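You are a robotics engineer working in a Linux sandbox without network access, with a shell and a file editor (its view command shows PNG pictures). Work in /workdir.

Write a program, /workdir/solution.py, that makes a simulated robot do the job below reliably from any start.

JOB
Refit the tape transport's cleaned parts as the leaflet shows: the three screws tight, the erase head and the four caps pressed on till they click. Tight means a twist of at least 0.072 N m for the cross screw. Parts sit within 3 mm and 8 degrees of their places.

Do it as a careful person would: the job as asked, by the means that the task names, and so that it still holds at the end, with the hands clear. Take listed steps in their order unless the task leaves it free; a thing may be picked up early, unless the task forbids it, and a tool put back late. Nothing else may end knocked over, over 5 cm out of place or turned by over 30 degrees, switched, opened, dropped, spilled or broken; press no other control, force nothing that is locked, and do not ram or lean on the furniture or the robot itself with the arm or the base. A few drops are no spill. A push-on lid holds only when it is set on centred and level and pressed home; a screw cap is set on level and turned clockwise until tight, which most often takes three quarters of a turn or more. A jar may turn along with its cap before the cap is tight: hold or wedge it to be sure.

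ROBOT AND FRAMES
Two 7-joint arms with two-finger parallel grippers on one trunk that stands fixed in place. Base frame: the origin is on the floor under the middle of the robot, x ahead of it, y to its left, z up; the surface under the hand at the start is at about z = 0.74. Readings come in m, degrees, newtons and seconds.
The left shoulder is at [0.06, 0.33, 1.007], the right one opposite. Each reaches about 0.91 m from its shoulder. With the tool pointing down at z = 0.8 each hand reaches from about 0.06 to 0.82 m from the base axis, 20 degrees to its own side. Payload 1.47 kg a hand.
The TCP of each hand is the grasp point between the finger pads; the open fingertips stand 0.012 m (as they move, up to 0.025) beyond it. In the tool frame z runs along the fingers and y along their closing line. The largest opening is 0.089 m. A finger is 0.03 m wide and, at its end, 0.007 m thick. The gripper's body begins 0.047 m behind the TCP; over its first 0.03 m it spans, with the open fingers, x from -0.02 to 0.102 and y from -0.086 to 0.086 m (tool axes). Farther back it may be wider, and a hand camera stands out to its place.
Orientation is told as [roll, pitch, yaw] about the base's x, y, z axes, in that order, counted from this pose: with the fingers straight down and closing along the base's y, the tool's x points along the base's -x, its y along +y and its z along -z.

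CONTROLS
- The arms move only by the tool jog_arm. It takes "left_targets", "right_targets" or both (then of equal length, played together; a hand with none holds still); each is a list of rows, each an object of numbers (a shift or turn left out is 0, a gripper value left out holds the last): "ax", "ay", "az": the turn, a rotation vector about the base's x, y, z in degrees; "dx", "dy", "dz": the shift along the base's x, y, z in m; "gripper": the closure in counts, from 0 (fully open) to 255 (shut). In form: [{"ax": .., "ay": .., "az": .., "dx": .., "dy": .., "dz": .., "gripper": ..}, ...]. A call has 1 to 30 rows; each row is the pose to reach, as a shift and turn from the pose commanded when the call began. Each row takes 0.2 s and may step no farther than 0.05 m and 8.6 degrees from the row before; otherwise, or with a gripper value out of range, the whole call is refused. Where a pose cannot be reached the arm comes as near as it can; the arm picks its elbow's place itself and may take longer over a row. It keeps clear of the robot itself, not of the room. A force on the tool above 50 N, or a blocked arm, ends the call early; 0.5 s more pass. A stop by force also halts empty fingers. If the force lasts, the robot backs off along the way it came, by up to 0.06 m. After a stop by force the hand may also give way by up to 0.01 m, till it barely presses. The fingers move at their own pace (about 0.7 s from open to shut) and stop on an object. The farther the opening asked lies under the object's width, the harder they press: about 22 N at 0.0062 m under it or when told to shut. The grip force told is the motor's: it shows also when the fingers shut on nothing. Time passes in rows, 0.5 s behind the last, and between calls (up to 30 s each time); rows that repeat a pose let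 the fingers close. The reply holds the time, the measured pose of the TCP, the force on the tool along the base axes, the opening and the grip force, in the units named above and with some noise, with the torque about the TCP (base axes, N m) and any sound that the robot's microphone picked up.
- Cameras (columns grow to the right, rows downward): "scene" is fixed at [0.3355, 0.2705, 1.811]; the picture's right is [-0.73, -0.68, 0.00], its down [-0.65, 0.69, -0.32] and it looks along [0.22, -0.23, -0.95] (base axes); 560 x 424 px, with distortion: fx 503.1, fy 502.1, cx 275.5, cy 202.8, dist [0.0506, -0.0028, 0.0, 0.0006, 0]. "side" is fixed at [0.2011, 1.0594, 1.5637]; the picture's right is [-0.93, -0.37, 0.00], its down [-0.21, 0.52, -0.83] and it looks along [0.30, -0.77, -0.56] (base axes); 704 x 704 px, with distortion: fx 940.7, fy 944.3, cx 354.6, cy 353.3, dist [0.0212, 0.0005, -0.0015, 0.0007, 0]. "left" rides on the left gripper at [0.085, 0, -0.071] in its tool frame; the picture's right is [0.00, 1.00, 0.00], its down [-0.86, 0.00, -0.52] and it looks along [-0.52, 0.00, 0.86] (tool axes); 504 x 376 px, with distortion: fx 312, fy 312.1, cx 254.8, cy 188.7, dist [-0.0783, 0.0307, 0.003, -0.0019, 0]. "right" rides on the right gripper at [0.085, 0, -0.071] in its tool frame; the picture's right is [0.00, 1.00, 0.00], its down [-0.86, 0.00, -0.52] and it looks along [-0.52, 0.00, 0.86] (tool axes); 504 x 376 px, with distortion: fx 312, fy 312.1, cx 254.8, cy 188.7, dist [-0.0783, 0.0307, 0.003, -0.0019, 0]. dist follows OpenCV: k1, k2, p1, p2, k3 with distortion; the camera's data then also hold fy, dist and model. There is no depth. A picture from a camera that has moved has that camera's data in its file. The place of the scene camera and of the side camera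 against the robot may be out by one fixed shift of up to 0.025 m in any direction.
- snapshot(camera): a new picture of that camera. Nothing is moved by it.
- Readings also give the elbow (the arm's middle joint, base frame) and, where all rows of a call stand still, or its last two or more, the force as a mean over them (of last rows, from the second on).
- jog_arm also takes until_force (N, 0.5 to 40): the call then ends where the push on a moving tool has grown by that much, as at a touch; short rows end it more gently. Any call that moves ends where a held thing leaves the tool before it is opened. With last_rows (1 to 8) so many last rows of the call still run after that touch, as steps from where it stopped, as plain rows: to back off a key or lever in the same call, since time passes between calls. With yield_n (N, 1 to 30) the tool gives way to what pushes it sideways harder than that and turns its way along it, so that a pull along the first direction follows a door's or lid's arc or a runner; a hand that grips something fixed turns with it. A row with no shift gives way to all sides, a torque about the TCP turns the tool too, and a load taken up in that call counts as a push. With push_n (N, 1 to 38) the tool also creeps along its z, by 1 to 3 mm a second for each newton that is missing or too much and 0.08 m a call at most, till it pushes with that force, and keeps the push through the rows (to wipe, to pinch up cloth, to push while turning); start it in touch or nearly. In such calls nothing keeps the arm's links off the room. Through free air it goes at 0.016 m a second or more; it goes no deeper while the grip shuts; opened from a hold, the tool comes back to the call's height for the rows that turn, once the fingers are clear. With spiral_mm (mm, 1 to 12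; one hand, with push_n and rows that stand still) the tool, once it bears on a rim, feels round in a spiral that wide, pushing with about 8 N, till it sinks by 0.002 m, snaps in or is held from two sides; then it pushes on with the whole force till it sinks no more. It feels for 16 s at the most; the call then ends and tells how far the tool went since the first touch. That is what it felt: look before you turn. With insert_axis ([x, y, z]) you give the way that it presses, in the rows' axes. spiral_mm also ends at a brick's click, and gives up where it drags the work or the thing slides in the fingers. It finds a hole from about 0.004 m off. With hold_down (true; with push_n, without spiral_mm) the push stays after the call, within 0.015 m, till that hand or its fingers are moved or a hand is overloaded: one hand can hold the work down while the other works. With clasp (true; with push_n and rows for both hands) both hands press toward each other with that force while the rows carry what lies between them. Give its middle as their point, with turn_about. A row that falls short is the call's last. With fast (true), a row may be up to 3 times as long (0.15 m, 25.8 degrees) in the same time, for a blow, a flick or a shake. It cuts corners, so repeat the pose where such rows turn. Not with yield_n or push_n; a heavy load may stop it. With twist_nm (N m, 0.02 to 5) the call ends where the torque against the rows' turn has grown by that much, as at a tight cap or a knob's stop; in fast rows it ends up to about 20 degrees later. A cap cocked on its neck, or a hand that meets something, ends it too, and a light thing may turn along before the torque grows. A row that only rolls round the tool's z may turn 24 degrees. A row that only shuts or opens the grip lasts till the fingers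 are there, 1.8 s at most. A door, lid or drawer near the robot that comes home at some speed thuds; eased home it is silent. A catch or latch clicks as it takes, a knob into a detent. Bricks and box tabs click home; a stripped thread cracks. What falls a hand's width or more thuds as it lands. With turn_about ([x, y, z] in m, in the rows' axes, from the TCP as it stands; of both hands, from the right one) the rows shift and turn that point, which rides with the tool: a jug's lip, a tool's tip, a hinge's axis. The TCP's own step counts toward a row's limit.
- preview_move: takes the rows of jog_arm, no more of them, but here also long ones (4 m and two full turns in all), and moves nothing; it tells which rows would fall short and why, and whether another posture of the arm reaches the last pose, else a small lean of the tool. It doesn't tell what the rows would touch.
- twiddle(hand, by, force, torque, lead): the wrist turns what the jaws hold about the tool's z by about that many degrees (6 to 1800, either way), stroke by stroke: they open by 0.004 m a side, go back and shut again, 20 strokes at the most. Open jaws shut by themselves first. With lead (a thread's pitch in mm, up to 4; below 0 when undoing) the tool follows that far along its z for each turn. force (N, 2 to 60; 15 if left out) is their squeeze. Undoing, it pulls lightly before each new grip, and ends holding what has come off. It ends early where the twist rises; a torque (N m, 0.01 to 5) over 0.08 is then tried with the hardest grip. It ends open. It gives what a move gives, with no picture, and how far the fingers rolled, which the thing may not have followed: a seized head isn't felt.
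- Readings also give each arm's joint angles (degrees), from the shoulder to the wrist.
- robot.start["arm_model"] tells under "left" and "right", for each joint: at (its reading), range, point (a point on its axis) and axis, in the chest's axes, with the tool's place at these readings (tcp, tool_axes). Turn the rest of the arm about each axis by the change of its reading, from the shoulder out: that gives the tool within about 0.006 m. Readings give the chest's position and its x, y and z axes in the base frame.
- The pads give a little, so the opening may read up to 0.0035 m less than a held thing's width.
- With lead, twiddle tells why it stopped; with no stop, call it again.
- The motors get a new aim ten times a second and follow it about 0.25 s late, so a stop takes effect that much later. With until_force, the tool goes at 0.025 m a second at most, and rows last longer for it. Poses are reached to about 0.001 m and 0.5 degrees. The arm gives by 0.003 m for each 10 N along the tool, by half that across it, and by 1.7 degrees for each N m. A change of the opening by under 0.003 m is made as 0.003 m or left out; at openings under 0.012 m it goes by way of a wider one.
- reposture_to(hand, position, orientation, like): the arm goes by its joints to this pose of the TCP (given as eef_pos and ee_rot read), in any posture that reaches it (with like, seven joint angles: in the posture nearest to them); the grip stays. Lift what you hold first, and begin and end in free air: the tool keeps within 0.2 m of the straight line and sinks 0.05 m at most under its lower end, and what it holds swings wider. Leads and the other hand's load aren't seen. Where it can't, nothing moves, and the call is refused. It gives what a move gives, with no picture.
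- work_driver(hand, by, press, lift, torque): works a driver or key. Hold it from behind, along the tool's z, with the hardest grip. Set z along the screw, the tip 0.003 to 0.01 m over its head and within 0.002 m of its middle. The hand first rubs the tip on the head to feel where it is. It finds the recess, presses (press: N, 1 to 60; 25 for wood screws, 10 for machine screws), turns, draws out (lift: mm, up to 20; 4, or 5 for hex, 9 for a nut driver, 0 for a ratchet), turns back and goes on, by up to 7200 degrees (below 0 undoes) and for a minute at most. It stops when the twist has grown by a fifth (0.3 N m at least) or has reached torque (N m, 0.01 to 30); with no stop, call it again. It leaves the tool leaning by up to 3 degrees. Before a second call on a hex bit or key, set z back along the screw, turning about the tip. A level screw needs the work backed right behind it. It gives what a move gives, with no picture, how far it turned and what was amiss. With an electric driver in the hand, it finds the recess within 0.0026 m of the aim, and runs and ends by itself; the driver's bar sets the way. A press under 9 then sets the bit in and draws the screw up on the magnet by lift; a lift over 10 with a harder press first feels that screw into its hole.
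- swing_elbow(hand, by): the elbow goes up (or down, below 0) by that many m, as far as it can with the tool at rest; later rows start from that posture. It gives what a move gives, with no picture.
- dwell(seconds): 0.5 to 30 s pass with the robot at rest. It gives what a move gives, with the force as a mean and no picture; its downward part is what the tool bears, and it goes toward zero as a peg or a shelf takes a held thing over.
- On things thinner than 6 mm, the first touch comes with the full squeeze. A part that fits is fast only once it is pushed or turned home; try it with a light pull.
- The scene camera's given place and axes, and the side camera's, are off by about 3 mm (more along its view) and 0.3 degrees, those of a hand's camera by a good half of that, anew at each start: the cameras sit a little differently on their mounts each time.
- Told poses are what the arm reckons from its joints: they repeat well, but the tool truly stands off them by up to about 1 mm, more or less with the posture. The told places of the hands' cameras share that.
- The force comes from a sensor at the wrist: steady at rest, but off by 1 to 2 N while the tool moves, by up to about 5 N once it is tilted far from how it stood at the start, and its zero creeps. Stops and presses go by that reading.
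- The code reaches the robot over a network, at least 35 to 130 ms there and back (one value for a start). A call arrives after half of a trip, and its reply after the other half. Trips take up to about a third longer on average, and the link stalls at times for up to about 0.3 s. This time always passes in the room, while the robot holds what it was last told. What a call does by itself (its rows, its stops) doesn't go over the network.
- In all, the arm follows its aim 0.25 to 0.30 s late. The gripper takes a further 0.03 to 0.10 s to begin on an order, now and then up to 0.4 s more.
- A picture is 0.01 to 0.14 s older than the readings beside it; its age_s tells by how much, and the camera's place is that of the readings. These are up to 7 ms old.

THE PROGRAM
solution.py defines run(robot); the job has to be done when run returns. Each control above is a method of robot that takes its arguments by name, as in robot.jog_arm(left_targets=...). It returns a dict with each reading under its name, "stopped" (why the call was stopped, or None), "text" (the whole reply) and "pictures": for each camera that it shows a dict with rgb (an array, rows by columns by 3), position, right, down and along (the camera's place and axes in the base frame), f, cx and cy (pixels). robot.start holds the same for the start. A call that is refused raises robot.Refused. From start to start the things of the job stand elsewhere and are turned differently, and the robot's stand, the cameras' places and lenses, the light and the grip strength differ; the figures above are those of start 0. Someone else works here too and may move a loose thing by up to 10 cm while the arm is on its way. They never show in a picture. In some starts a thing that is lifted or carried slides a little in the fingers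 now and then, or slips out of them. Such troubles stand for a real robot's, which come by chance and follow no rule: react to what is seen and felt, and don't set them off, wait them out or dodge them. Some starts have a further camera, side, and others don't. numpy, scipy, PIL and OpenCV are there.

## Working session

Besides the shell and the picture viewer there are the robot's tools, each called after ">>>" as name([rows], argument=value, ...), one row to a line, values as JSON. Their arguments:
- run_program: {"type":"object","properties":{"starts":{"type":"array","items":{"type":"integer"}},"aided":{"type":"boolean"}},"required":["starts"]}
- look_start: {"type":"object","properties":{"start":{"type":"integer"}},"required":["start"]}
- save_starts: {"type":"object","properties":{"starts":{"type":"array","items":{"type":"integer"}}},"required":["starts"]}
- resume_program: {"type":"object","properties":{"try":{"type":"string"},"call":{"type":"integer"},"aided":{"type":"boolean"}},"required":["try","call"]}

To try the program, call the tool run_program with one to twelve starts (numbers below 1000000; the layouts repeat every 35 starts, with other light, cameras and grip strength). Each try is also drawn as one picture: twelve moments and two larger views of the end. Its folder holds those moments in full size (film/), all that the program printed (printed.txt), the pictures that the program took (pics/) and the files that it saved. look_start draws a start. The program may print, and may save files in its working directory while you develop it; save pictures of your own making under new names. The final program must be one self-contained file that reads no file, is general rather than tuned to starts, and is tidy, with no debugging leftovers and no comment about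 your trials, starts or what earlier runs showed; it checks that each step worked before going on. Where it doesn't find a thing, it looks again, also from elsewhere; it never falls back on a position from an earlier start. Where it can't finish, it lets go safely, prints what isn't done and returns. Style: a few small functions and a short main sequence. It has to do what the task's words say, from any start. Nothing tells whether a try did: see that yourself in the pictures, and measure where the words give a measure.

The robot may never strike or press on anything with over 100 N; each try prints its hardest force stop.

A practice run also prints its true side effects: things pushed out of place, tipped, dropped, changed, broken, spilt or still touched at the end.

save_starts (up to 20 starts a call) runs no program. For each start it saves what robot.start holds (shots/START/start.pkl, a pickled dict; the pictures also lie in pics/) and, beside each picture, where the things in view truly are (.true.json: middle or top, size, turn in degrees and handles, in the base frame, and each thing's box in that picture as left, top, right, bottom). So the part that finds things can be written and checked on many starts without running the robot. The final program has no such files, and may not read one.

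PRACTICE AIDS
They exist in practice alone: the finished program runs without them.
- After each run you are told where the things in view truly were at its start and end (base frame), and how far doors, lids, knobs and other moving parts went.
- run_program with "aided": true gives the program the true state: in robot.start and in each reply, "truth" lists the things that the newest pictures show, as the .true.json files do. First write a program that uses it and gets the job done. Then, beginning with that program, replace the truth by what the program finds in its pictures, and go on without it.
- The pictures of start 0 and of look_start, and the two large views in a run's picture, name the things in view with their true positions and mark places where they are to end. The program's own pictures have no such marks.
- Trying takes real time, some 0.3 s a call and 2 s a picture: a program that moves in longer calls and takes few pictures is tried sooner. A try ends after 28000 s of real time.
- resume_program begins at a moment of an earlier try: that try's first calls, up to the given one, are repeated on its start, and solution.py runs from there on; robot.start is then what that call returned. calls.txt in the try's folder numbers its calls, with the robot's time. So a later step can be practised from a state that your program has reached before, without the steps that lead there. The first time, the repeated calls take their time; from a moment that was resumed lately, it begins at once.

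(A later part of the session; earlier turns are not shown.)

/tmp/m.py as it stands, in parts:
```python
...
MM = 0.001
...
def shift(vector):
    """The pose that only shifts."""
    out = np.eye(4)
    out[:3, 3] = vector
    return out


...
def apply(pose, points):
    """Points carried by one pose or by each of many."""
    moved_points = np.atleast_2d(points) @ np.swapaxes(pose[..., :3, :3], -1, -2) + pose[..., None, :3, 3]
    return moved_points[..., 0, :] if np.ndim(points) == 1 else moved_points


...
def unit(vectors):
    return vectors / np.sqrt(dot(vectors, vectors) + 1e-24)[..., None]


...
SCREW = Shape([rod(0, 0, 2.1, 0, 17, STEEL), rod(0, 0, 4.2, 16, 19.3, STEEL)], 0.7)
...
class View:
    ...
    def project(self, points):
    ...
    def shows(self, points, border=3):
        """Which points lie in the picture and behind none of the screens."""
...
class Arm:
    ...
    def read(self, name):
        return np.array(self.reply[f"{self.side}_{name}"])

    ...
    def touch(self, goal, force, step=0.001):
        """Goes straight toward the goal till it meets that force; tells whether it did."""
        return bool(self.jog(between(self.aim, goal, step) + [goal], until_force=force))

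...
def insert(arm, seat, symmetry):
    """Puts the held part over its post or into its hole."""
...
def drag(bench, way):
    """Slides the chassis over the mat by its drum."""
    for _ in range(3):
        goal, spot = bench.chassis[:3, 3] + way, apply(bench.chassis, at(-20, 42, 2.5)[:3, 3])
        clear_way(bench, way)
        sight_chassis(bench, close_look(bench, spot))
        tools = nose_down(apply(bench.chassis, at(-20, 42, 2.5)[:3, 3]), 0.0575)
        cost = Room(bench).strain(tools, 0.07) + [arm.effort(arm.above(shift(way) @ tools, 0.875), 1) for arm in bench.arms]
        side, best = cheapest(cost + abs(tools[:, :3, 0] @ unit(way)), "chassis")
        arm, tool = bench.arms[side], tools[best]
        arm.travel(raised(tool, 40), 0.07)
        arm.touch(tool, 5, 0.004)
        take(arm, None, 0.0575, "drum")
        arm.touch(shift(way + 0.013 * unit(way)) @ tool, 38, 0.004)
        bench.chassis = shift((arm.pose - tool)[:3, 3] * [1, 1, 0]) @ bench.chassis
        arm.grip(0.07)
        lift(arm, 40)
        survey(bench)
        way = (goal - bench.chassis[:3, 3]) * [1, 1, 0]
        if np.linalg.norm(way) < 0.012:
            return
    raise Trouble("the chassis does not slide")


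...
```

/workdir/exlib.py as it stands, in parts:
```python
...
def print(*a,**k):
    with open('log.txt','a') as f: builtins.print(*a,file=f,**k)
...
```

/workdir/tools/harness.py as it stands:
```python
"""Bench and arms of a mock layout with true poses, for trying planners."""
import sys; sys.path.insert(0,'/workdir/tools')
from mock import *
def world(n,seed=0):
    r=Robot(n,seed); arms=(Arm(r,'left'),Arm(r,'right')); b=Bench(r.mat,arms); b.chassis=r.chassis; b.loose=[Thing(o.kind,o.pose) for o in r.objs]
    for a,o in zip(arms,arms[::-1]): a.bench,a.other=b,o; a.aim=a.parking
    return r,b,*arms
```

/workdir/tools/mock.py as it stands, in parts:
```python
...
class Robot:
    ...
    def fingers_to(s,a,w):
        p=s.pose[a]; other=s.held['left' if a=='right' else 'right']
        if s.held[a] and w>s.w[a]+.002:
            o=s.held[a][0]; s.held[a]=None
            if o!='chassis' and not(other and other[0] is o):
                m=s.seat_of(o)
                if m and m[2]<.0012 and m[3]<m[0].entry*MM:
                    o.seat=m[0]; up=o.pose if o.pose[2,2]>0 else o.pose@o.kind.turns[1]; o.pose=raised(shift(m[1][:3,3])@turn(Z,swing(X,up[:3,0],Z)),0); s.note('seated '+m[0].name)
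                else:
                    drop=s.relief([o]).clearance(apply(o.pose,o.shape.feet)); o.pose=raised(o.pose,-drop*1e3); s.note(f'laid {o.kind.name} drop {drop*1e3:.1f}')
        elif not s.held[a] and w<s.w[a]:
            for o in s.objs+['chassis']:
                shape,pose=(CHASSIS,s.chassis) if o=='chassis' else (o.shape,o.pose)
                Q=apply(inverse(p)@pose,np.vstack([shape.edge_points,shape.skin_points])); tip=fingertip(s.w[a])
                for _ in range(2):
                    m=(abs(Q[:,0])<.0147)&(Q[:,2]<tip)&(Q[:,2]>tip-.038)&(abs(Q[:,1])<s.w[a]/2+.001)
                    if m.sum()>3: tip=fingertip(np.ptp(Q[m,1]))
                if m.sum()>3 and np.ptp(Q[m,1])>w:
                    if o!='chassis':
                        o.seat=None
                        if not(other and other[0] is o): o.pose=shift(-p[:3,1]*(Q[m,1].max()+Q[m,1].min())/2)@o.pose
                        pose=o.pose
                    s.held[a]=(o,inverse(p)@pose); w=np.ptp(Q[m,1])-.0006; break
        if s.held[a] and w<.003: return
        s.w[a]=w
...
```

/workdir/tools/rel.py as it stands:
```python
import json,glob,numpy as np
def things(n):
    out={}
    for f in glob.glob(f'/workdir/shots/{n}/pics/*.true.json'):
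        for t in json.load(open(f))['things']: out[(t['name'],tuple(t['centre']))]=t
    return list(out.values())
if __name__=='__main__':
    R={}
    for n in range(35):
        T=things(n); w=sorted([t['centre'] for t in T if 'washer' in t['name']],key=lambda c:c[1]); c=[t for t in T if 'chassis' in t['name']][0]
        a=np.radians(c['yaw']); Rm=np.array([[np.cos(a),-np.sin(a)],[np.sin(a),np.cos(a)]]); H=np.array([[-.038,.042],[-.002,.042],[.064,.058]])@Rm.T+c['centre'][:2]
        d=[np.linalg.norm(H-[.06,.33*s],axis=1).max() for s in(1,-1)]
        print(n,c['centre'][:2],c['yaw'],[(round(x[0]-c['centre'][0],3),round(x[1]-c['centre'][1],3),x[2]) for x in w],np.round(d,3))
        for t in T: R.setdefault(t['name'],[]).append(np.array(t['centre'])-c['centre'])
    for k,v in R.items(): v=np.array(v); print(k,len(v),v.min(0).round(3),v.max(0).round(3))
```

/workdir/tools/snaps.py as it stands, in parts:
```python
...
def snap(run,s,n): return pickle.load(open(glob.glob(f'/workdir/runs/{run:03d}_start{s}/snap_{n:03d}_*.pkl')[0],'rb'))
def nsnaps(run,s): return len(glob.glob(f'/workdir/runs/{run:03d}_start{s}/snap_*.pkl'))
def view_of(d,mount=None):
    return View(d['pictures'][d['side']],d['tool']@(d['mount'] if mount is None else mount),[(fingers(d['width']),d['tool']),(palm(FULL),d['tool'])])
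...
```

```bash
cd /workdir; cat tools/plans.py tools/replan.py
```

```text
import sys; sys.path.insert(0,'/workdir/tools')
from harness import *
pick_=sys.argv[2].split(',') if len(sys.argv)>2 else ['']
for n in (map(int,sys.argv[1].split(',')) if ':' not in sys.argv[1] else range(*map(int,sys.argv[1].split(':')))):
    r,b,L,R=world(n); t0=time.time(); w,way=choose_worker(b); out=[]
    for part in list(itertools.compress(b.loose, crowded_parts(b, way[None])[0])):
        try: m=plan(b,part,Room(b, part).resting_places(part.kind, part.middle, taken=[(CHASSIS, shift(k * way) @ b.chassis) for k in (0.5, 1)]),0); part.pose=m.stop; out.append('aside '+part.kind.name)
        except Trouble as e: out.append(f'aside FAIL {e}')
    b.chassis=shift(way)@b.chassis
    for seat in [DRUM_SEAT,AUDIO_SEAT,*SCREW_SEATS,*LATER_SEATS]:
        part=next(t for t in b.loose if t.kind is seat.kind); s=''
        try:
          if any(k in seat.name for k in pick_):
            for k in range(5):
                goals=[seat]; kind=seat.kind; flip=(part.pose @ kind.turns)[:, 2, 2].max() < -0.9
                if flip: goals=Room(b, part).resting_places(kind, part.middle, [turn(Y, slant) @ turn(Z, yaw) for slant in (97.5, 112.5) for yaw in (0, 90)[:1 + (kind.fold < 3)]])
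                arm,tool,held,width,opening,stop,sym=plan(b,part,goals,0); arm.other.aim=arm.other.parking
                arm.route(raised(tool,36),opening); arm.aim=raised(tool,36); arm.held=held; b.loose.remove(part); S=isinstance(stop,Seat)
                end=(b.home(stop) if S else stop)@sym@inverse(held.pose); goal=raised(end,seat.entry+9 if S else 14)
                s+=f' {arm.side[0]}{angle(tool[:3,2],-Z):.0f}>{angle(end[:3,2],-Z):.0f}'+'s'*(S and stop is not seat)+'f'*bool(flip)+'n'*bool(opening-width<.008)+'e'*bool(abs(held.pose[1,2])>.9)
                if stop is not seat:
                    P=kind.levelled(end@held.pose)
                    if abs(P[2,2])<.5 and kind is not CROSS_SCREW: P=laid(kind.shape,turn(Y,90)@turn(Z,90*(abs(P[2,1])>.5)),np.array([[*apply(P,kind.shape.middle)[:2],swing(X,P[:3,2]*[1,1,0],Z),0,0]]),b.bare)[0]
                    part=Thing(kind,P)
                try: arm.route(goal,width)
                finally: b.loose.append(part); arm.held=None
                arm.aim=goal
                if stop is seat: break
            else: s+=' FAIL loop'
        except Trouble as e:
            s+=f' FAIL({e})'; room=Room(b,part); s+=f" start {room.holding(seat.kind,part.pose,OPEN_BY).min((1,2)).round(1)} end {room.holding(seat.kind,raised(b.home(seat),seat.drop),RELEASE_BY).min((1,2)).round(1)}"
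        b.loose.remove(part); b.fitted[seat]=Thing(seat.kind,seat.pose)
        if s and (len(pick_[0]) or 'FAIL' in s or len(s)>9 or max(map(int,s[2:].rstrip('sfne').split('>')))>30): out.append(seat.name.replace(' ','')[:7]+s)
    print(n,w.side[0],(way[:2]*1e3).round(),f'{time.time()-t0:.0f}s','; '.join(out),flush=True)
"""python tools/replan.py run starts : plans for every loose part as the last picture's bench has them (or view N with start:N)"""
import sys,time; sys.path.insert(0,'/workdir/tools')
from harness import *
import snaps
run=int(sys.argv[1]); words=sys.argv[3].split(',')
for a in sys.argv[2].split(','):
    s,n=(list(map(int,a.split(':')))+[None])[:2]; d=snaps.snap(run,s,n or snaps.nsnaps(run,s)-1)['bench']; r,b,L,R=world(s); K={k.name:k for k in LOOSE_KINDS}; SE={x.name:x for x in [DRUM_SEAT,AUDIO_SEAT,*SCREW_SEATS,*LATER_SEATS]}
    b=Bench(d['mat'],b.arms); L.bench=R.bench=b; b.chassis=d['chassis']; b.loose=[Thing(K[k],p) for k,p in d['loose']]; b.fitted={SE[k]:Thing(SE[k].kind,p) for k,p in d['fitted']}
    for part in [p for p in b.loose if any(w in p.kind.name for w in words) and p.kind.holds]:
        seat=next((x for x in SE.values() if x.kind is part.kind and x not in b.fitted and (not x.base or x.base in b.fitted)),None); t0=time.time()
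        if not seat: continue
        try: m=plan(b,part,[seat],0); out=f'{m.arm.side[0]} tilt{angle(m.tool[:3,2],-Z):.0f} w{m.width*1e3:.1f}/{m.opening*1e3:.1f} -> '+(m.stop.name if isinstance(m.stop,Seat) else str(pp(m.stop)))
        except Trouble as e: out='FAIL'
        print(s,part.kind.name,pp(part.pose),'lean'*part.kind.leaning(part.pose),out,f'{time.time()-t0:.1f}s',flush=True)
```

```bash
cd /workdir; grep -v "fit " mock/20/log.txt | cut -c1-220 | tail -50; tail -5 /tmp/mock12.txt
```

```text
   11.8 #8    survey .
   46.5 #46    stock v 2 chassis [713.2, 40.0, 779.2, -0.0, 0.0, -90.0] missing [] cpu 39
   46.5 #46    -> None cpu 46
   46.5 #46   choose_worker .
   46.5 #46    -> (R, [-125.0, -40.0, 0.0]) 
   46.5 #46   drag . [-125.0, -40.0, 0.0]
   46.5 #46    clear_way . [-125.0, -40.0, 0.0]
   46.5 #46     inspect . guide roller [536.3, -4.0, 758.7]
   52.1 #51      . R jog_ 2 {} [523.9, 42.9, 805.3] F[0.0, 0.0, 0.0] T[0.0, 0.0, 0.0] w88.8/0 
   53.3 #53      -> <guide roller [536.1, -4.1, 748.1, -0.0, -0.0, -51.5] [0.62, 2.72, 1.0]> cpu 3
   53.3 #53     plan . <guide roller [536.1, -4.1, 748.1, -0.0, -0.0, -51.5] [0.62, 2.72, 1.0]> ([460.0, 0.0, 740.1, 0.0, 0.0, 0.0], [449.0, 0.0, 748.0, -0.0, 90.0, 0.0], [454.5, -9.5, 748.0, -60.0, 90.0, 0.0], [465.5, -
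   53.3 #53      -> (L, [538.0, -5.5, 775.9, 180.0, 7.5, -36.5], <guide roller [-1.6, 0.0, 6.1, 0.0, 7.5, 0.0] []>, 0.016, 0.025, [490.0, 210.0, 740.1, 0.0, 0.0, 0.0]) cpu 9
   53.3 #53     pick <guide roller [536.1, -4.1, 748.1, -0.0, -0.0, -51.5] [0.62, 2.72, 1.0]> L [538.0, -5.5, 775.9, 180.0, 7.5, -36.5] <guide roller [-1.6, 0.0, 6.1, 0.0, 7.5, 0.0] []> 0.016 0.025
   65.8 #60      . L jog_ 10 {'until_force': 5} [538.0, -5.5, 779.9] F[0.0, 0.0, 0.0] T[0.0, 0.0, 0.0] w25.1/0 
   67.6 #61      . L jog_ 6 {'until_force': 3} [538.0, -5.5, 775.2] F[0.0, 0.0, 0.0] T[0.0, 0.0, 0.0] w25.1/0 
   68.6 #62      . L jog_ 2 {} [538.0, -5.5, 775.2] F[0.0, 0.0, 0.0] T[0.0, 0.0, 0.0] w15.5/0 
   70.0 #63     lay_down L [490.0, 210.0, 762.1, 180.0, 0.0, -15.0]
   75.2 #66      . L jog_ 10 {'until_force': 4} [492.3, 209.4, 766.8] F[0.0, 0.0, 0.0] T[0.0, 0.0, 0.0] w15.5/0 
   76.2 #67      . L jog_ 2 {} [492.3, 209.4, 766.8] F[0.0, 0.0, 0.0] T[0.0, 0.0, 0.0] w20.5/0 
   90.8 #78    . L jog_ 12 {'until_force': 5} [760.1, 55.0, 805.9] F[0.0, 0.0, 0.0] T[0.0, 0.0, 0.0] w70.0/0 
   91.8 #79    . L jog_ 2 {} [760.1, 55.0, 805.9] F[0.0, 0.0, 0.0] T[0.0, 0.0, 0.0] w57.1/0 
   98.4 #80    . L jog_ 30 {'until_force': 38} [648.7, 19.3, 805.9] F[0.0, 0.0, 0.0] T[0.0, 0.0, 0.0] w57.1/0 
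  100.6 #81    . L jog_ 8 {'until_force': 38} [622.7, 11.0, 805.9] F[0.0, 0.0, 0.0] T[0.0, 0.0, 0.0] w57.1/0 
  101.6 #82    . L jog_ 2 {} [622.7, 11.0, 805.9] F[0.0, 0.0, 0.0] T[0.0, 0.0, 0.0] w70.0/0 
  103.0 #83    survey .
  139.7 #122    stock v 18 chassis [575.7, -3.9, 779.0, 0.1, -0.0, -90.0] missing ['erase head'] cpu 39
  139.7 #122    -> None cpu 47
  139.7 #122   clear_way . [12.5, 4.0, 0.0]
  160.0 #136   . L jog_ 12 {'until_force': 5} [617.8, 16.0, 803.4] F[0.0, 0.0, 0.0] T[0.0, 0.0, 0.0] w70.0/0 
  161.0 #137   . L jog_ 2 {} [617.8, 16.0, 803.4] F[0.0, 0.0, 0.0] T[0.0, 0.0, 0.0] w57.1/0 
  163.2 #138   . L jog_ 8 {'until_force': 38} [642.6, 23.9, 803.4] F[0.0, 0.0, 0.0] T[0.0, 0.0, 0.0] w57.1/0 
  164.2 #139   . L jog_ 2 {} [642.6, 23.9, 803.4] F[0.0, 0.0, 0.0] T[0.0, 0.0, 0.0] w70.0/0 
  165.6 #140   survey .
  202.3 #179    stock v 32 chassis [600.7, 3.9, 779.3, 0.1, -0.0, -90.0] missing [] cpu 36
  202.3 #179    -> None cpu 45
  202.3 #179   clear_way . [-12.5, -3.9, -0.0]
  223.0 #193   . L jog_ 12 {'until_force': 5} [642.6, 23.8, 803.4] F[0.0, 0.0, 0.0] T[0.0, 0.0, 0.0] w70.0/0 
  224.0 #194   . L jog_ 2 {} [642.6, 23.8, 803.4] F[0.0, 0.0, 0.0] T[0.0, 0.0, 0.0] w57.1/0 
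  226.2 #195   . L jog_ 8 {'until_force': 38} [617.6, 16.2, 803.4] F[0.0, 0.0, 0.0] T[0.0, 0.0, 0.0] w57.1/0 
  227.2 #196   . L jog_ 2 {} [617.6, 16.2, 803.4] F[0.0, 0.0, 0.0] T[0.0, 0.0, 0.0] w70.0/0 
  228.6 #197   survey .
  265.3 #236    stock v 46 chassis [575.6, -3.7, 779.1, 0.1, -0.0, -90.0] missing ['erase head'] cpu 38
  265.3 #236    -> None cpu 46
  265.3 #236   !! Trouble the chassis does not slide 
  265.3 #236  recover .
  268.4 #238  end; real 207 cpu 214
   MOCK t=895 touch load
   MOCK t=896 laid screwdriver drop -0.6
   MOCK t=927 seated erase head
   MOCK t=959 seated left guide
   MOCK t=999 seated middle guide
```

```bash
cd /workdir; pkill -f tools/mock.py; for r in 026_start3 026_start20 026_start31 028_start3 028_start31; do [ -f runs/$r/log.txt ] && { echo $r; grep -E "drag |until_force': (38|30|25|35)|stock v|clear_way" runs/$r/log.txt | cut -c1-230 | head -14; }; done; ls runs | grep 026
```

```text
026_start3
   60.6 #48    stock v 2 chassis [644.2, 5.2, 778.6, 0.1, 0.1, 2.0] missing [] cpu 22
   60.6 #48   drag . [-20.0, 10.0, 0.0]
   60.6 #48    clear_way . [-20.0, 10.0, 0.0]
  101.3 #59    . R jog_ 7 {'until_force': 38} [613.8, 47.4, 803.5] F[15.7, -4.2, 0.4] T[-0.01, -0.09, 0.11] w58.1/27.5 
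  149.8 #99      stock v 16 chassis [635.8, 6.9, 778.6, -0.1, 0.1, 3.2] missing [] cpu 29
  358.3 #218     stock v 40 chassis [636.0, 7.0, 778.8, 0.0, 0.0, 3.2] missing [] cpu 24
  550.6 #334     stock v 66 chassis [635.9, 7.0, 778.9, -0.0, 0.0, 3.2] missing [] cpu 21
  628.2 #381     stock v 80 chassis [635.9, 7.0, 778.6, 0.0, 0.0, 3.2] missing [] cpu 27
  721.1 #435     stock v 96 chassis [636.0, 6.8, 778.4, -0.0, 0.1, 3.3] missing [] cpu 28
  804.4 #482     stock v 110 chassis [635.9, 7.1, 778.8, 0.0, 0.0, 3.3] missing [] cpu 23
  882.9 #530     stock v 124 chassis [635.8, 6.9, 778.8, -0.1, 0.0, 3.3] missing [] cpu 21
  963.3 #577     stock v 138 chassis [635.9, 7.1, 778.8, 0.0, 0.0, 3.2] missing [] cpu 23
026_start20
028_start3
   57.0 #46    stock v 2 chassis [644.1, 5.1, 778.8, -0.1, 0.1, 2.1] missing [] cpu 25
   57.0 #46   drag . [-20.0, 10.0, 0.0]
   57.0 #46    clear_way . [-20.0, 10.0, 0.0]
  100.4 #57    . R jog_ 9 {'until_force': 38} [609.2, 48.6, 804.1] F[15.7, -5.3, 0.0] T[-0.1, -0.18, 0.21] w58.1/27.8 
  144.9 #98     stock v 16 chassis [631.7, 8.5, 778.8, -0.0, 0.1, 4.1] missing [] cpu 28
  654.8 #400     stock v 72 chassis [631.7, 8.4, 778.7, 0.1, 0.0, 3.9] missing [] cpu 22
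028_start31
   54.2 #46    stock v 2 chassis [713.5, -60.1, 779.8, 0.0, -0.0, -90.0] missing [] cpu 24
   54.2 #46   drag . [-75.0, -35.0, 0.0]
   54.2 #46    clear_way . [-75.0, -35.0, 0.0]
  170.1 #91    . R jog_ 24 {'until_force': 38} [686.5, -71.3, 807.4] F[14.4, 6.3, 0.2] T[0.13, -0.18, 0.0] w58.1/28.1 
  219.9 #132    stock v 20 chassis [651.7, -86.4, 779.6, -0.0, -0.1, -90.7] missing [] cpu 23
  219.9 #132   clear_way . [-13.1, -8.8, 0.0]
  266.9 #145   . R jog_ 7 {'until_force': 38} [679.4, -74.2, 804.6] F[13.9, 8.8, 0.2] T[-0.02, -0.04, 0.09] w58.1/28.1 
  317.0 #186    stock v 34 chassis [637.8, -94.1, 779.6, 0.1, 0.0, -91.1] missing [] cpu 27
026_start0
026_start1
026_start12
026_start13
026_start15
026_start20
026_start3
026_start4
026_start5
026_start6
026_start7
026_start9
```

```bash
cd /workdir; python - <<'E'
p='src/60_driver.py'; s=open(p).read()
s=s.replace("""        arm.touch(shift(way + 0.013 * unit(way)) @ tool, 38, 0.004)
""","""        for _ in range(2):
            arm.touch(shift(way - (arm.pose - tool)[:3, 3] * [1, 1, 0]) @ arm.aim, 38, 0.004)
""")
open(p,'w').write(s)
E
OUT=/tmp/m.py sh mk.sh dev; (timeout 900 python tools/mock.py /tmp/m.py 20 > /tmp/mock20.txt 2>&1 &) ; timeout 300 python tools/replan.py 28 0,2,26 screw,erase,cap 2>&1 | cut -c1-200;  timeout 270 python tools/plans.py 0:35 washer 2>&1 | cut -c1-200
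```

```text
0 retaining cap [752.0, -433.5, 747.9, 0.0, -0.0, 154.7]  r tilt7 w13.7/22.7 -> supply cap 2.0s
0 retaining cap [645.0, -336.6, 747.9, 0.0, -0.0, -105.3]  r tilt8 w13.7/22.7 -> supply cap 2.0s
0 retaining cap [684.1, -457.5, 747.9, -0.0, -0.0, -64.4]  r tilt7 w13.7/22.7 -> supply cap 1.2s
0 retaining cap [603.4, -504.1, 740.1, 0.0, -0.0, -109.5]  r tilt0 w13.7/22.7 -> supply cap 1.3s
0 screw [772.2, -330.5, 742.1, -0.0, -82.5, -99.6]  FAIL 1.8s
0 screw [592.7, -455.0, 750.0, -0.0, -82.5, -17.0]  r tilt0 w8.4/17.4 -> [545.2, -548.3, 742.1, 0.0, 82.5, 60.0] 1.7s
0 screw [645.3, -440.9, 749.9, -0.0, -82.5, -42.1]  r tilt60 w8.4/17.4 -> left drum screw 1.7s
2 erase head [778.4, -576.7, 748.9, 21.5, 90.0, 89.1]  FAIL 10.2s
2 retaining cap [595.5, -336.6, 747.9, 0.0, -0.0, -44.0]  r tilt7 w13.7/22.7 -> supply cap 2.7s
2 retaining cap [669.5, -467.7, 748.0, 0.0, -0.0, -34.5]  r tilt7 w13.7/22.7 -> supply cap 2.5s
2 retaining cap [664.5, -607.6, 740.1, 0.0, -0.0, 44.8]  r tilt0 w13.7/22.7 -> supply cap 1.9s
2 retaining cap [782.5, -472.8, 740.1, 0.0, -0.0, -49.5]  r tilt15 w13.7/22.7 -> supply cap 1.6s
2 screw [554.7, -371.1, 753.5, 180.0, -88.7, 98.5] lean FAIL 2.4s
2 screw [748.5, -346.9, 749.9, -0.0, -82.5, -107.3]  r tilt0 w8.4/17.4 -> [514.8, -38.3, 749.9, -0.0, 82.5, 120.0] 1.6s
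26 retaining cap [660.3, -302.3, 748.0, 0.0, -0.0, -133.4]  r tilt0 w13.7/22.7 -> supply cap 2.0s
26 retaining cap [506.6, -109.5, 754.7, 180.0, -90.0, -94.3]  r tilt38 w13.7/22.7 -> supply cap 1.3s
26 retaining cap [442.7, -4.7, 746.9, -60.0, -90.0, 0.0]  r tilt52 w13.7/22.7 -> supply cap 1.2s
0 r [0. 0.] 2s supplyw l7>7; take-up l7>7
1 r [0. 0.] 2s supplyw r7>7; take-up r23>23
2 r [0. 0.] 2s supplyw r0>0; take-up r0>0
3 l [-20.  10.] 2s supplyw l0>0; take-up l7>7
4 r [-40.   0.] 2s supplyw l0>0; take-up l0>0
5 r [0. 0.] 2s supplyw l0>0; take-up l0>0
6 r [0. 0.] 3s supplyw l0>0; take-up l0>0
7 r [0. 0.] 2s supplyw r0>0; take-up r0>0
8 r [0. 0.] 2s supplyw r7>7; take-up l22>22
9 r [0. 0.] 3s supplyw l0>0; take-up r7>7
10 r [0. 0.] 3s supplyw r0>0; take-up r0>0
11 r [-20.   0.] 3s supplyw l0>0; take-up l7>7
12 l [0. 0.] 2s supplyw l0>0; take-up l0>0
13 r [0. 0.] 3s supplyw r0>0; take-up l0>0
14 r [-20.  -5.] 2s supplyw l0>0; take-up l0>0
15 l [0. 0.] 2s supplyw l0>0; take-up l0>0
16 r [0. 0.] 2s supplyw r0>0; take-up r0>0
17 r [-35. -15.] 4s aside audio head; supplyw l0>0; take-up l0>0
18 r [0. 0.] 2s supplyw r0>0; take-up r7>7
19 l [0. 0.] 2s supplyw l0>0; take-up l7>8
20 r [-125.  -40.] 9s aside guide roller; supplyw l0>0; take-up l0>0
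21 l [0. 0.] 2s supplyw l0>0; take-up l0>0
22 r [-60. -15.] 2s supplyw l0>0; take-up l0>0
23 r [-60. -25.] 13s aside guide roller; aside screw; supplyw l0>0; take-up l7>7
24 l [-65.  35.] 18s aside guide roller; aside retaining cap; supplyw l0>0; take-up l0>0
25 l [0. 0.] 2s supplyw l0>0; take-up l7>8
26 r [0. 0.] 2s supplyw r7>7; take-up l7>7
27 r [-40.   0.] 2s supplyw l0>0; take-up l0>0
28 l [0. 0.] 2s supplyw l0>0; take-up l0>0
29 r [0. 0.] 2s supplyw r0>0; take-up r0>0
30 r [0. 0.] 2s supplyw l0>0; take-up l0>0
31 r [-75. -35.] 12s aside guide roller; supplyw l0>0; take-up l7>7
32 r [-20.   0.] 2s supplyw l0>0; take-up l0>0
33 l [0. 0.] 2s supplyw l0>0; take-up l0>0
34 l [0. 0.] 2s supplyw l0>0; take-up l0>0
```

```bash
cd /workdir; cat tools/ov.py tools/snaps.py tools/harness.py; timeout 100 python tools/replan.py 28 26:16,2:16 screw,cap 2>&1 | cut -c1-200; grep -n "screw" runs/028_start2/log.txt | grep -E "inspect|->|plan|!!" | cut -c1-200 | head -30
```

```text
"""python tools/ov.py run/start:n,n,n ... crops around the held part (or C=name of fit), with logged fits"""
import sys,os; sys.path.insert(0,'/workdir/tools')
from snaps import *
S=int(os.environ.get('S',330)); H=int(os.environ.get('H',45)); COLS=int(os.environ.get('C',4)); ims=[]
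SH={k.name:k.shape for k in LOOSE_KINDS}; SH.update(CHASSIS=CHASSIS,BLADE=BLADE)
for a in sys.argv[1:]:
    rs,ns=a.split(':'); run,s=map(int,rs.split('/')); F=fits(run,s)
    for n in map(int,ns.split(',')):
        d=snap(run,s,n); v=view_of(d); mine=[f for f in F if n in f[1]]; main=[f for f in mine if f[0]!='CHASSIS']
        c=v.project(apply(main[-1][3],SH[main[-1][0]].middle*(main[-1][0]!='BLADE'))[None])[0] if main else np.array([252,188.])
        k=S/(2*H); A=np.array([[k,0,S/2-k*c[0]],[0,k,S/2-k*c[1]]]); im=cv2.warpAffine(d['pictures'][d['side']]['rgb'],A,(S,S),flags=cv2.INTER_CUBIC); im=np.uint8(255*(im/255)**.75)
        if not os.environ.get('N'):
          for name,vs,g,p in mine:
            sh=SH[name]; px=v.project(apply(p,sh.edge_points[v.edges_of(sh,p)]))
            for u in px@A[:,:2].T+A[:,2]: cv2.circle(im,tuple(np.int32(np.rint(u))),0 if k<3 else 1,(0,255,255) if name=='CHASSIS' else (255,0,0),-1)
          for name,p in d['bench']['fitted']:
            sh=SEATS[name].kind.shape; p=d['bench']['chassis']@p; px=v.project(apply(p,sh.edge_points[v.edges_of(sh,p)]))
            for u in px@A[:,:2].T+A[:,2]: cv2.circle(im,tuple(np.int32(np.rint(u))),0 if k<3 else 1,(0,255,0),-1)
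        cv2.putText(im,f'{s}:{n}',(3,14),0,.5,(255,255,0),1); ims.append(im)
while len(ims)%COLS: ims.append(ims[0]*0)
cv2.imwrite('/workdir/v/a.png',np.vstack([np.hstack(ims[i:i+COLS]) for i in range(0,len(ims),COLS)])[...,::-1])
import sys,glob,pickle
sys.path.insert(0,'/workdir/tools')
from dev import *
M=env(); globals().update({k:v for k,v in M.items() if k[0]!='_' and k not in('np','cv2','side','run')})
def snap(run,s,n): return pickle.load(open(glob.glob(f'/workdir/runs/{run:03d}_start{s}/snap_{n:03d}_*.pkl')[0],'rb'))
def nsnaps(run,s): return len(glob.glob(f'/workdir/runs/{run:03d}_start{s}/snap_*.pkl'))
def view_of(d,mount=None):
    return View(d['pictures'][d['side']],d['tool']@(d['mount'] if mount is None else mount),[(fingers(d['width']),d['tool']),(palm(FULL),d['tool'])])
def told(d):
    p=d['pictures'][d['side']]; P=shift(p['position']); P[:3,:3]=np.array([p['right'],p['down'],p['along']]).T; return P
def dd(a,b):
    d=difference(a,b); return np.r_[d[:3]*1e3,np.degrees(d[3:])].round(2)
KINDS={k.name:k for k in LOOSE_KINDS}; SEATS={s.name:s for s in [DRUM_SEAT,AUDIO_SEAT,*SCREW_SEATS,*LATER_SEATS]}
def bench_of(d):
    b=d['bench']; B=Bench(b['mat']); B.chassis=b['chassis']; B.loose=[Thing(KINDS[n],p) for n,p in b['loose']]; B.fitted={SEATS[n]:Thing(SEATS[n].kind,p) for n,p in b['fitted']}; return B
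def fits(run,s):
    out=[]; f=open(f'/workdir/runs/{run:03d}_start{s}/fits.pkl','rb')
    while True:
        try: out.append(pickle.load(f))
        except EOFError: return out
"""Bench and arms of a mock layout with true poses, for trying planners."""
import sys; sys.path.insert(0,'/workdir/tools')
from mock import *
def world(n,seed=0):
    r=Robot(n,seed); arms=(Arm(r,'left'),Arm(r,'right')); b=Bench(r.mat,arms); b.chassis=r.chassis; b.loose=[Thing(o.kind,o.pose) for o in r.objs]
    for a,o in zip(arms,arms[::-1]): a.bench,a.other=b,o; a.aim=a.parking
    return r,b,*arms
26 retaining cap [792.8, -409.3, 750.9, 180.0, -0.0, -58.0]  FAIL 7.1s
26 retaining cap [660.3, -302.5, 747.9, 0.0, -0.0, -137.9]  r tilt0 w13.7/22.7 -> supply cap 1.9s
26 retaining cap [789.7, -57.7, 751.1, 180.0, -0.0, 48.8]  FAIL 6.6s
26 retaining cap [764.0, -234.1, 746.9, 0.0, -90.0, -174.6]  r tilt8 w13.7/22.7 -> [442.7, -4.7, 746.9, -120.0, 90.0, 0.0] 6.7s
2 retaining cap [669.5, -467.4, 747.9, 0.0, -0.0, -47.0]  r tilt7 w13.7/22.7 -> supply cap 2.4s
2 retaining cap [664.5, -607.4, 740.0, 0.0, -0.0, -84.4]  r tilt0 w13.7/22.7 -> supply cap 1.9s
2 retaining cap [595.3, -336.6, 747.9, 0.0, -0.0, -71.7]  r tilt7 w13.7/22.7 -> supply cap 2.3s
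2 retaining cap [782.5, -472.4, 740.1, 0.0, -0.0, 109.7]  r tilt15 w13.7/22.7 -> supply cap 1.6s
38:  130.6 #77     inspect . screw [602.1, -412.6, 751.1]
39:  138.1 #83      -> <screw [595.0, -406.6, 750.0, 0.0, -82.5, 134.2] [0.37, 1.53, 1.0]> 
40:  138.1 #83     -> <screw [595.0, -406.6, 750.0, 0.0, -82.5, 134.2] [0.37, 1.53, 1.0]> 
41:  138.1 #83    plan . <screw [595.0, -406.6, 750.0, 0.0, -82.5, 134.2] [0.37, 1.53, 1.0]> (left drum screw) 0
42:  138.1 #83     -> (R, [607.2, -419.2, 775.1, 180.0, 0.0, -45.8], <screw [-17.5, 0.0, 25.1, 180.0, 82.5, 180.0] []>, 0.0084, 0.0174, [534.8, -208.3, 750.0, -0.0, 82.5, 120.0]) 
50:  162.2 #94    inspect . screw [530.0, -200.0, 751.2]
51:  176.1 #102    -> <screw [534.7, -209.7, 750.0, 0.0, -82.5, -62.8] [0.32, 1.25, 1.0]> 
52:  176.1 #102   plan . <screw [534.7, -209.7, 750.0, 0.0, -82.5, -62.8] [0.32, 1.25, 1.0]> (left drum screw) 0
53:  176.1 #102    -> (R, [520.0, -181.0, 771.4, -180.0, -67.5, -62.8], <screw [-7.4, 0.0, 38.0, 180.0, -15.0, 180.0] []>, 0.0084, 0.0174, left drum screw) 
78:  223.8 #128    inspect . screwdriver [533.3, -437.8, 761.0]
80:  230.3 #134     -> <screwdriver [545.8, -533.9, 755.6, 0.0, 86.9, 92.4] [0.41, 2.45, 1.0]> 
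81:  230.3 #134    -> <screwdriver [545.8, -533.9, 755.6, 0.0, 86.9, 92.4] [0.41, 2.45, 1.0]> 
87:  245.0 #140    !! Trouble the fingers did not find the screwdriver 
92:  292.9 #180    inspect . screwdriver [541.7, -432.2, 761.0]
94:  329.1 #188     -> <screwdriver [545.5, -534.5, 755.6, 0.0, 86.9, 92.1] [0.42, 2.32, 1.0]> 
95:  329.1 #188    -> <screwdriver [545.5, -534.5, 755.6, 0.0, 86.9, 92.1] [0.42, 2.32, 1.0]> 
101:  342.4 #194    !! Trouble the fingers did not find the screwdriver 
106:  390.3 #233    inspect . screwdriver [541.5, -432.7, 761.0]
108:  422.2 #241     -> <screwdriver [545.1, -534.4, 755.5, 0.0, 86.9, 92.3] [0.37, 1.97, 1.0]> 
109:  422.2 #241    -> <screwdriver [545.1, -534.4, 755.5, 0.0, 86.9, 92.3] [0.37, 1.97, 1.0]> 
115:  434.0 #247    !! Trouble the fingers did not find the screwdriver 
120:  479.6 #286    inspect . screwdriver [541.6, -432.8, 761.0]
122:  515.4 #294     -> <screwdriver [546.2, -534.3, 755.5, -0.0, 86.9, 92.9] [0.4, 1.99, 1.0]> 
123:  515.4 #294    -> <screwdriver [546.2, -534.3, 755.5, -0.0, 86.9, 92.9] [0.4, 1.99, 1.0]> 
129:  526.7 #300    !! Trouble the fingers did not find the screwdriver 
133:  572.7 #339   !! Trouble the fingers did not find the screwdriver 
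```

```bash
cd /workdir; cat > tools/spot.py <<'E'
"""python tools/spot.py run start x y z [n] : the n nearest views of a spot, cropped"""
import sys,os; sys.path.insert(0,'/workdir/tools')
from snaps import *
run,s=map(int,sys.argv[1:3]); P=np.array(list(map(float,sys.argv[3:6])))*MM; N=int(sys.argv[6]) if len(sys.argv)>6 else 4; lo,hi=map(int,os.environ.get('V','0:9999').split(':'))
c=[]
for n in range(lo,min(hi,nsnaps(run,s))):
    d=snap(run,s,n); v=view_of(d)
    if v.shows(P[None],15)[0]: c.append((np.linalg.norm(v.eye-P),n))
ims=[]; S=int(os.environ.get('S',330)); H=int(os.environ.get('H',45))
for _,n in sorted(sorted(c)[:N],key=lambda x:x[1]):
    d=snap(run,s,n); v=view_of(d); u=v.project(P[None])[0]; k=S/(2*H); A=np.array([[k,0,S/2-k*u[0]],[0,k,S/2-k*u[1]]])
    im=cv2.warpAffine(d['pictures'][d['side']]['rgb'],A,(S,S),flags=cv2.INTER_CUBIC); im=np.uint8(255*(im/255)**.75); cv2.putText(im,f'{s}:{n}',(3,14),0,.5,(255,255,0),1); ims.append(im)
while len(ims)%4: ims.append(ims[0]*0)
cv2.imwrite('/workdir/v/a.png',np.vstack([np.hstack(ims[i:i+4]) for i in range(0,len(ims),4)])[...,::-1])
E
python tools/spot.py 28 2 554.7 -371.1 753 8; grep "stock v" runs/028_start2/log.txt | cut -c1-200; cat /tmp/mock20.txt | tail -22
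```

```text
   53.7 #46    stock v 2 chassis [663.1, -159.8, 779.8, 0.0, -0.0, -90.0] missing [] cpu 26
  292.9 #180    stock v 28 chassis [663.2, -159.7, 779.6, 0.0, -0.0, -89.9] missing [] cpu 27
  390.3 #233    stock v 42 chassis [663.1, -159.8, 779.7, 0.0, -0.0, -90.0] missing [] cpu 23
  479.6 #286    stock v 56 chassis [663.3, -159.8, 779.8, 0.1, -0.1, -90.0] missing [] cpu 26
  572.7 #339    stock v 70 chassis [663.4, -159.7, 779.6, 0.1, 0.0, -90.0] missing [] cpu 26
  682.1 #393    stock v 86 chassis [663.4, -159.9, 779.7, -0.1, -0.0, -90.0] missing [] cpu 27
   MOCK t=759 touch load
   MOCK t=891 tight right drum screw
   MOCK t=1012 touch load
   MOCK t=1013 laid screwdriver drop -0.6
   MOCK t=1044 touch load
   MOCK t=1092 laid erase head drop -0.5
   MOCK t=1120 seated erase head
   MOCK t=1153 seated left guide
   MOCK t=1191 seated middle guide
   MOCK t=1237 seated right guide
   MOCK t=1275 seated supply washer
   MOCK t=1314 seated take-up washer
   MOCK t=1352 seated supply reel
   MOCK t=1388 seated take-up reel
   MOCK t=1426 seated pinch roller
   MOCK t=1465 seated idler wheel
   MOCK t=1505 seated supply cap
   MOCK t=1534 seated idler cap
   MOCK t=1564 seated take-up cap
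   MOCK t=1595 seated pinch cap
   MOCK t=1616 touch fingers
   MOCK t=1617 seated head drum
```

View /workdir/v/a.png

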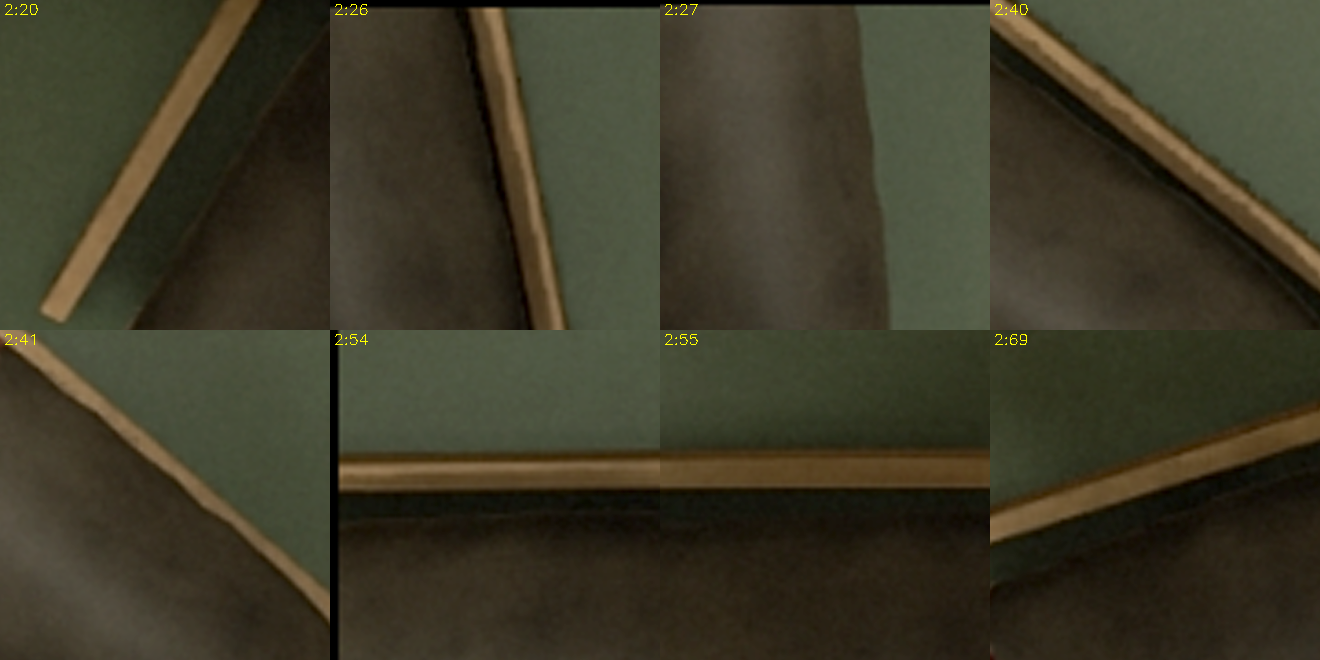

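```bash
cd /workdir; cat > /tmp/s.py <<'E'
import sys; sys.path.insert(0,'/workdir/tools')
from snaps import *
for s in (0,12,2,19,3,7,6,15,26,31,5,1):
    last=None
    for n in range(14,nsnaps(28,s)):
        b=snap(28,s,n).get('bench'); L=sorted(tuple((apply(p,SCREW.middle)*1e3).round().astype(int).tolist()) for k,p in b['loose'] if k=='screw')
        if L!=last and (last is None or s==2): print(s,n,L)
        last=L
E
python /tmp/s.py; tail -3 /tmp/mock20.txt
```

```text
0 14 [(584, -451, 751), (637, -435, 751), (774, -321, 743)]
12 14 [(585, -191, 751), (646, -342, 751), (775, -367, 743)]
2 14 [(555, -280, 751), (602, -413, 751), (751, -338, 751)]
2 21 [(530, -200, 751), (555, -280, 751), (751, -338, 751)]
2 23 [(555, -280, 751), (751, -338, 751)]
2 40 [(555, -280, 751), (751, -337, 751)]
2 54 [(555, -279, 751), (751, -338, 751)]
2 68 [(555, -280, 751), (751, -337, 751)]
2 82 [(555, -280, 751), (750, -337, 751)]
2 98 [(553, -362, 753), (751, -338, 751)]
19 14 [(573, -397, 751), (597, -359, 751), (643, -291, 751)]
3 14 [(734, -431, 751), (748, -217, 751), (784, -429, 743)]
7 14 [(624, -379, 751), (640, -592, 749), (745, -475, 751)]
6 14 [(685, -424, 751), (715, -281, 751), (732, -594, 750)]
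15 14 [(579, -376, 751), (592, -254, 751), (673, -407, 743)]
26 14 [(586, -319, 751), (589, -392, 751), (735, -500, 743)]
31 14 [(658, -263, 751), (666, -379, 751), (688, -464, 751)]
5 14 [(584, -324, 751), (751, -325, 751), (770, -131, 744)]
1 14 [(647, -473, 751), (655, -513, 751), (722, -343, 751)]
   MOCK t=1595 seated pinch cap
   MOCK t=1616 touch fingers
   MOCK t=1617 seated head drum
```

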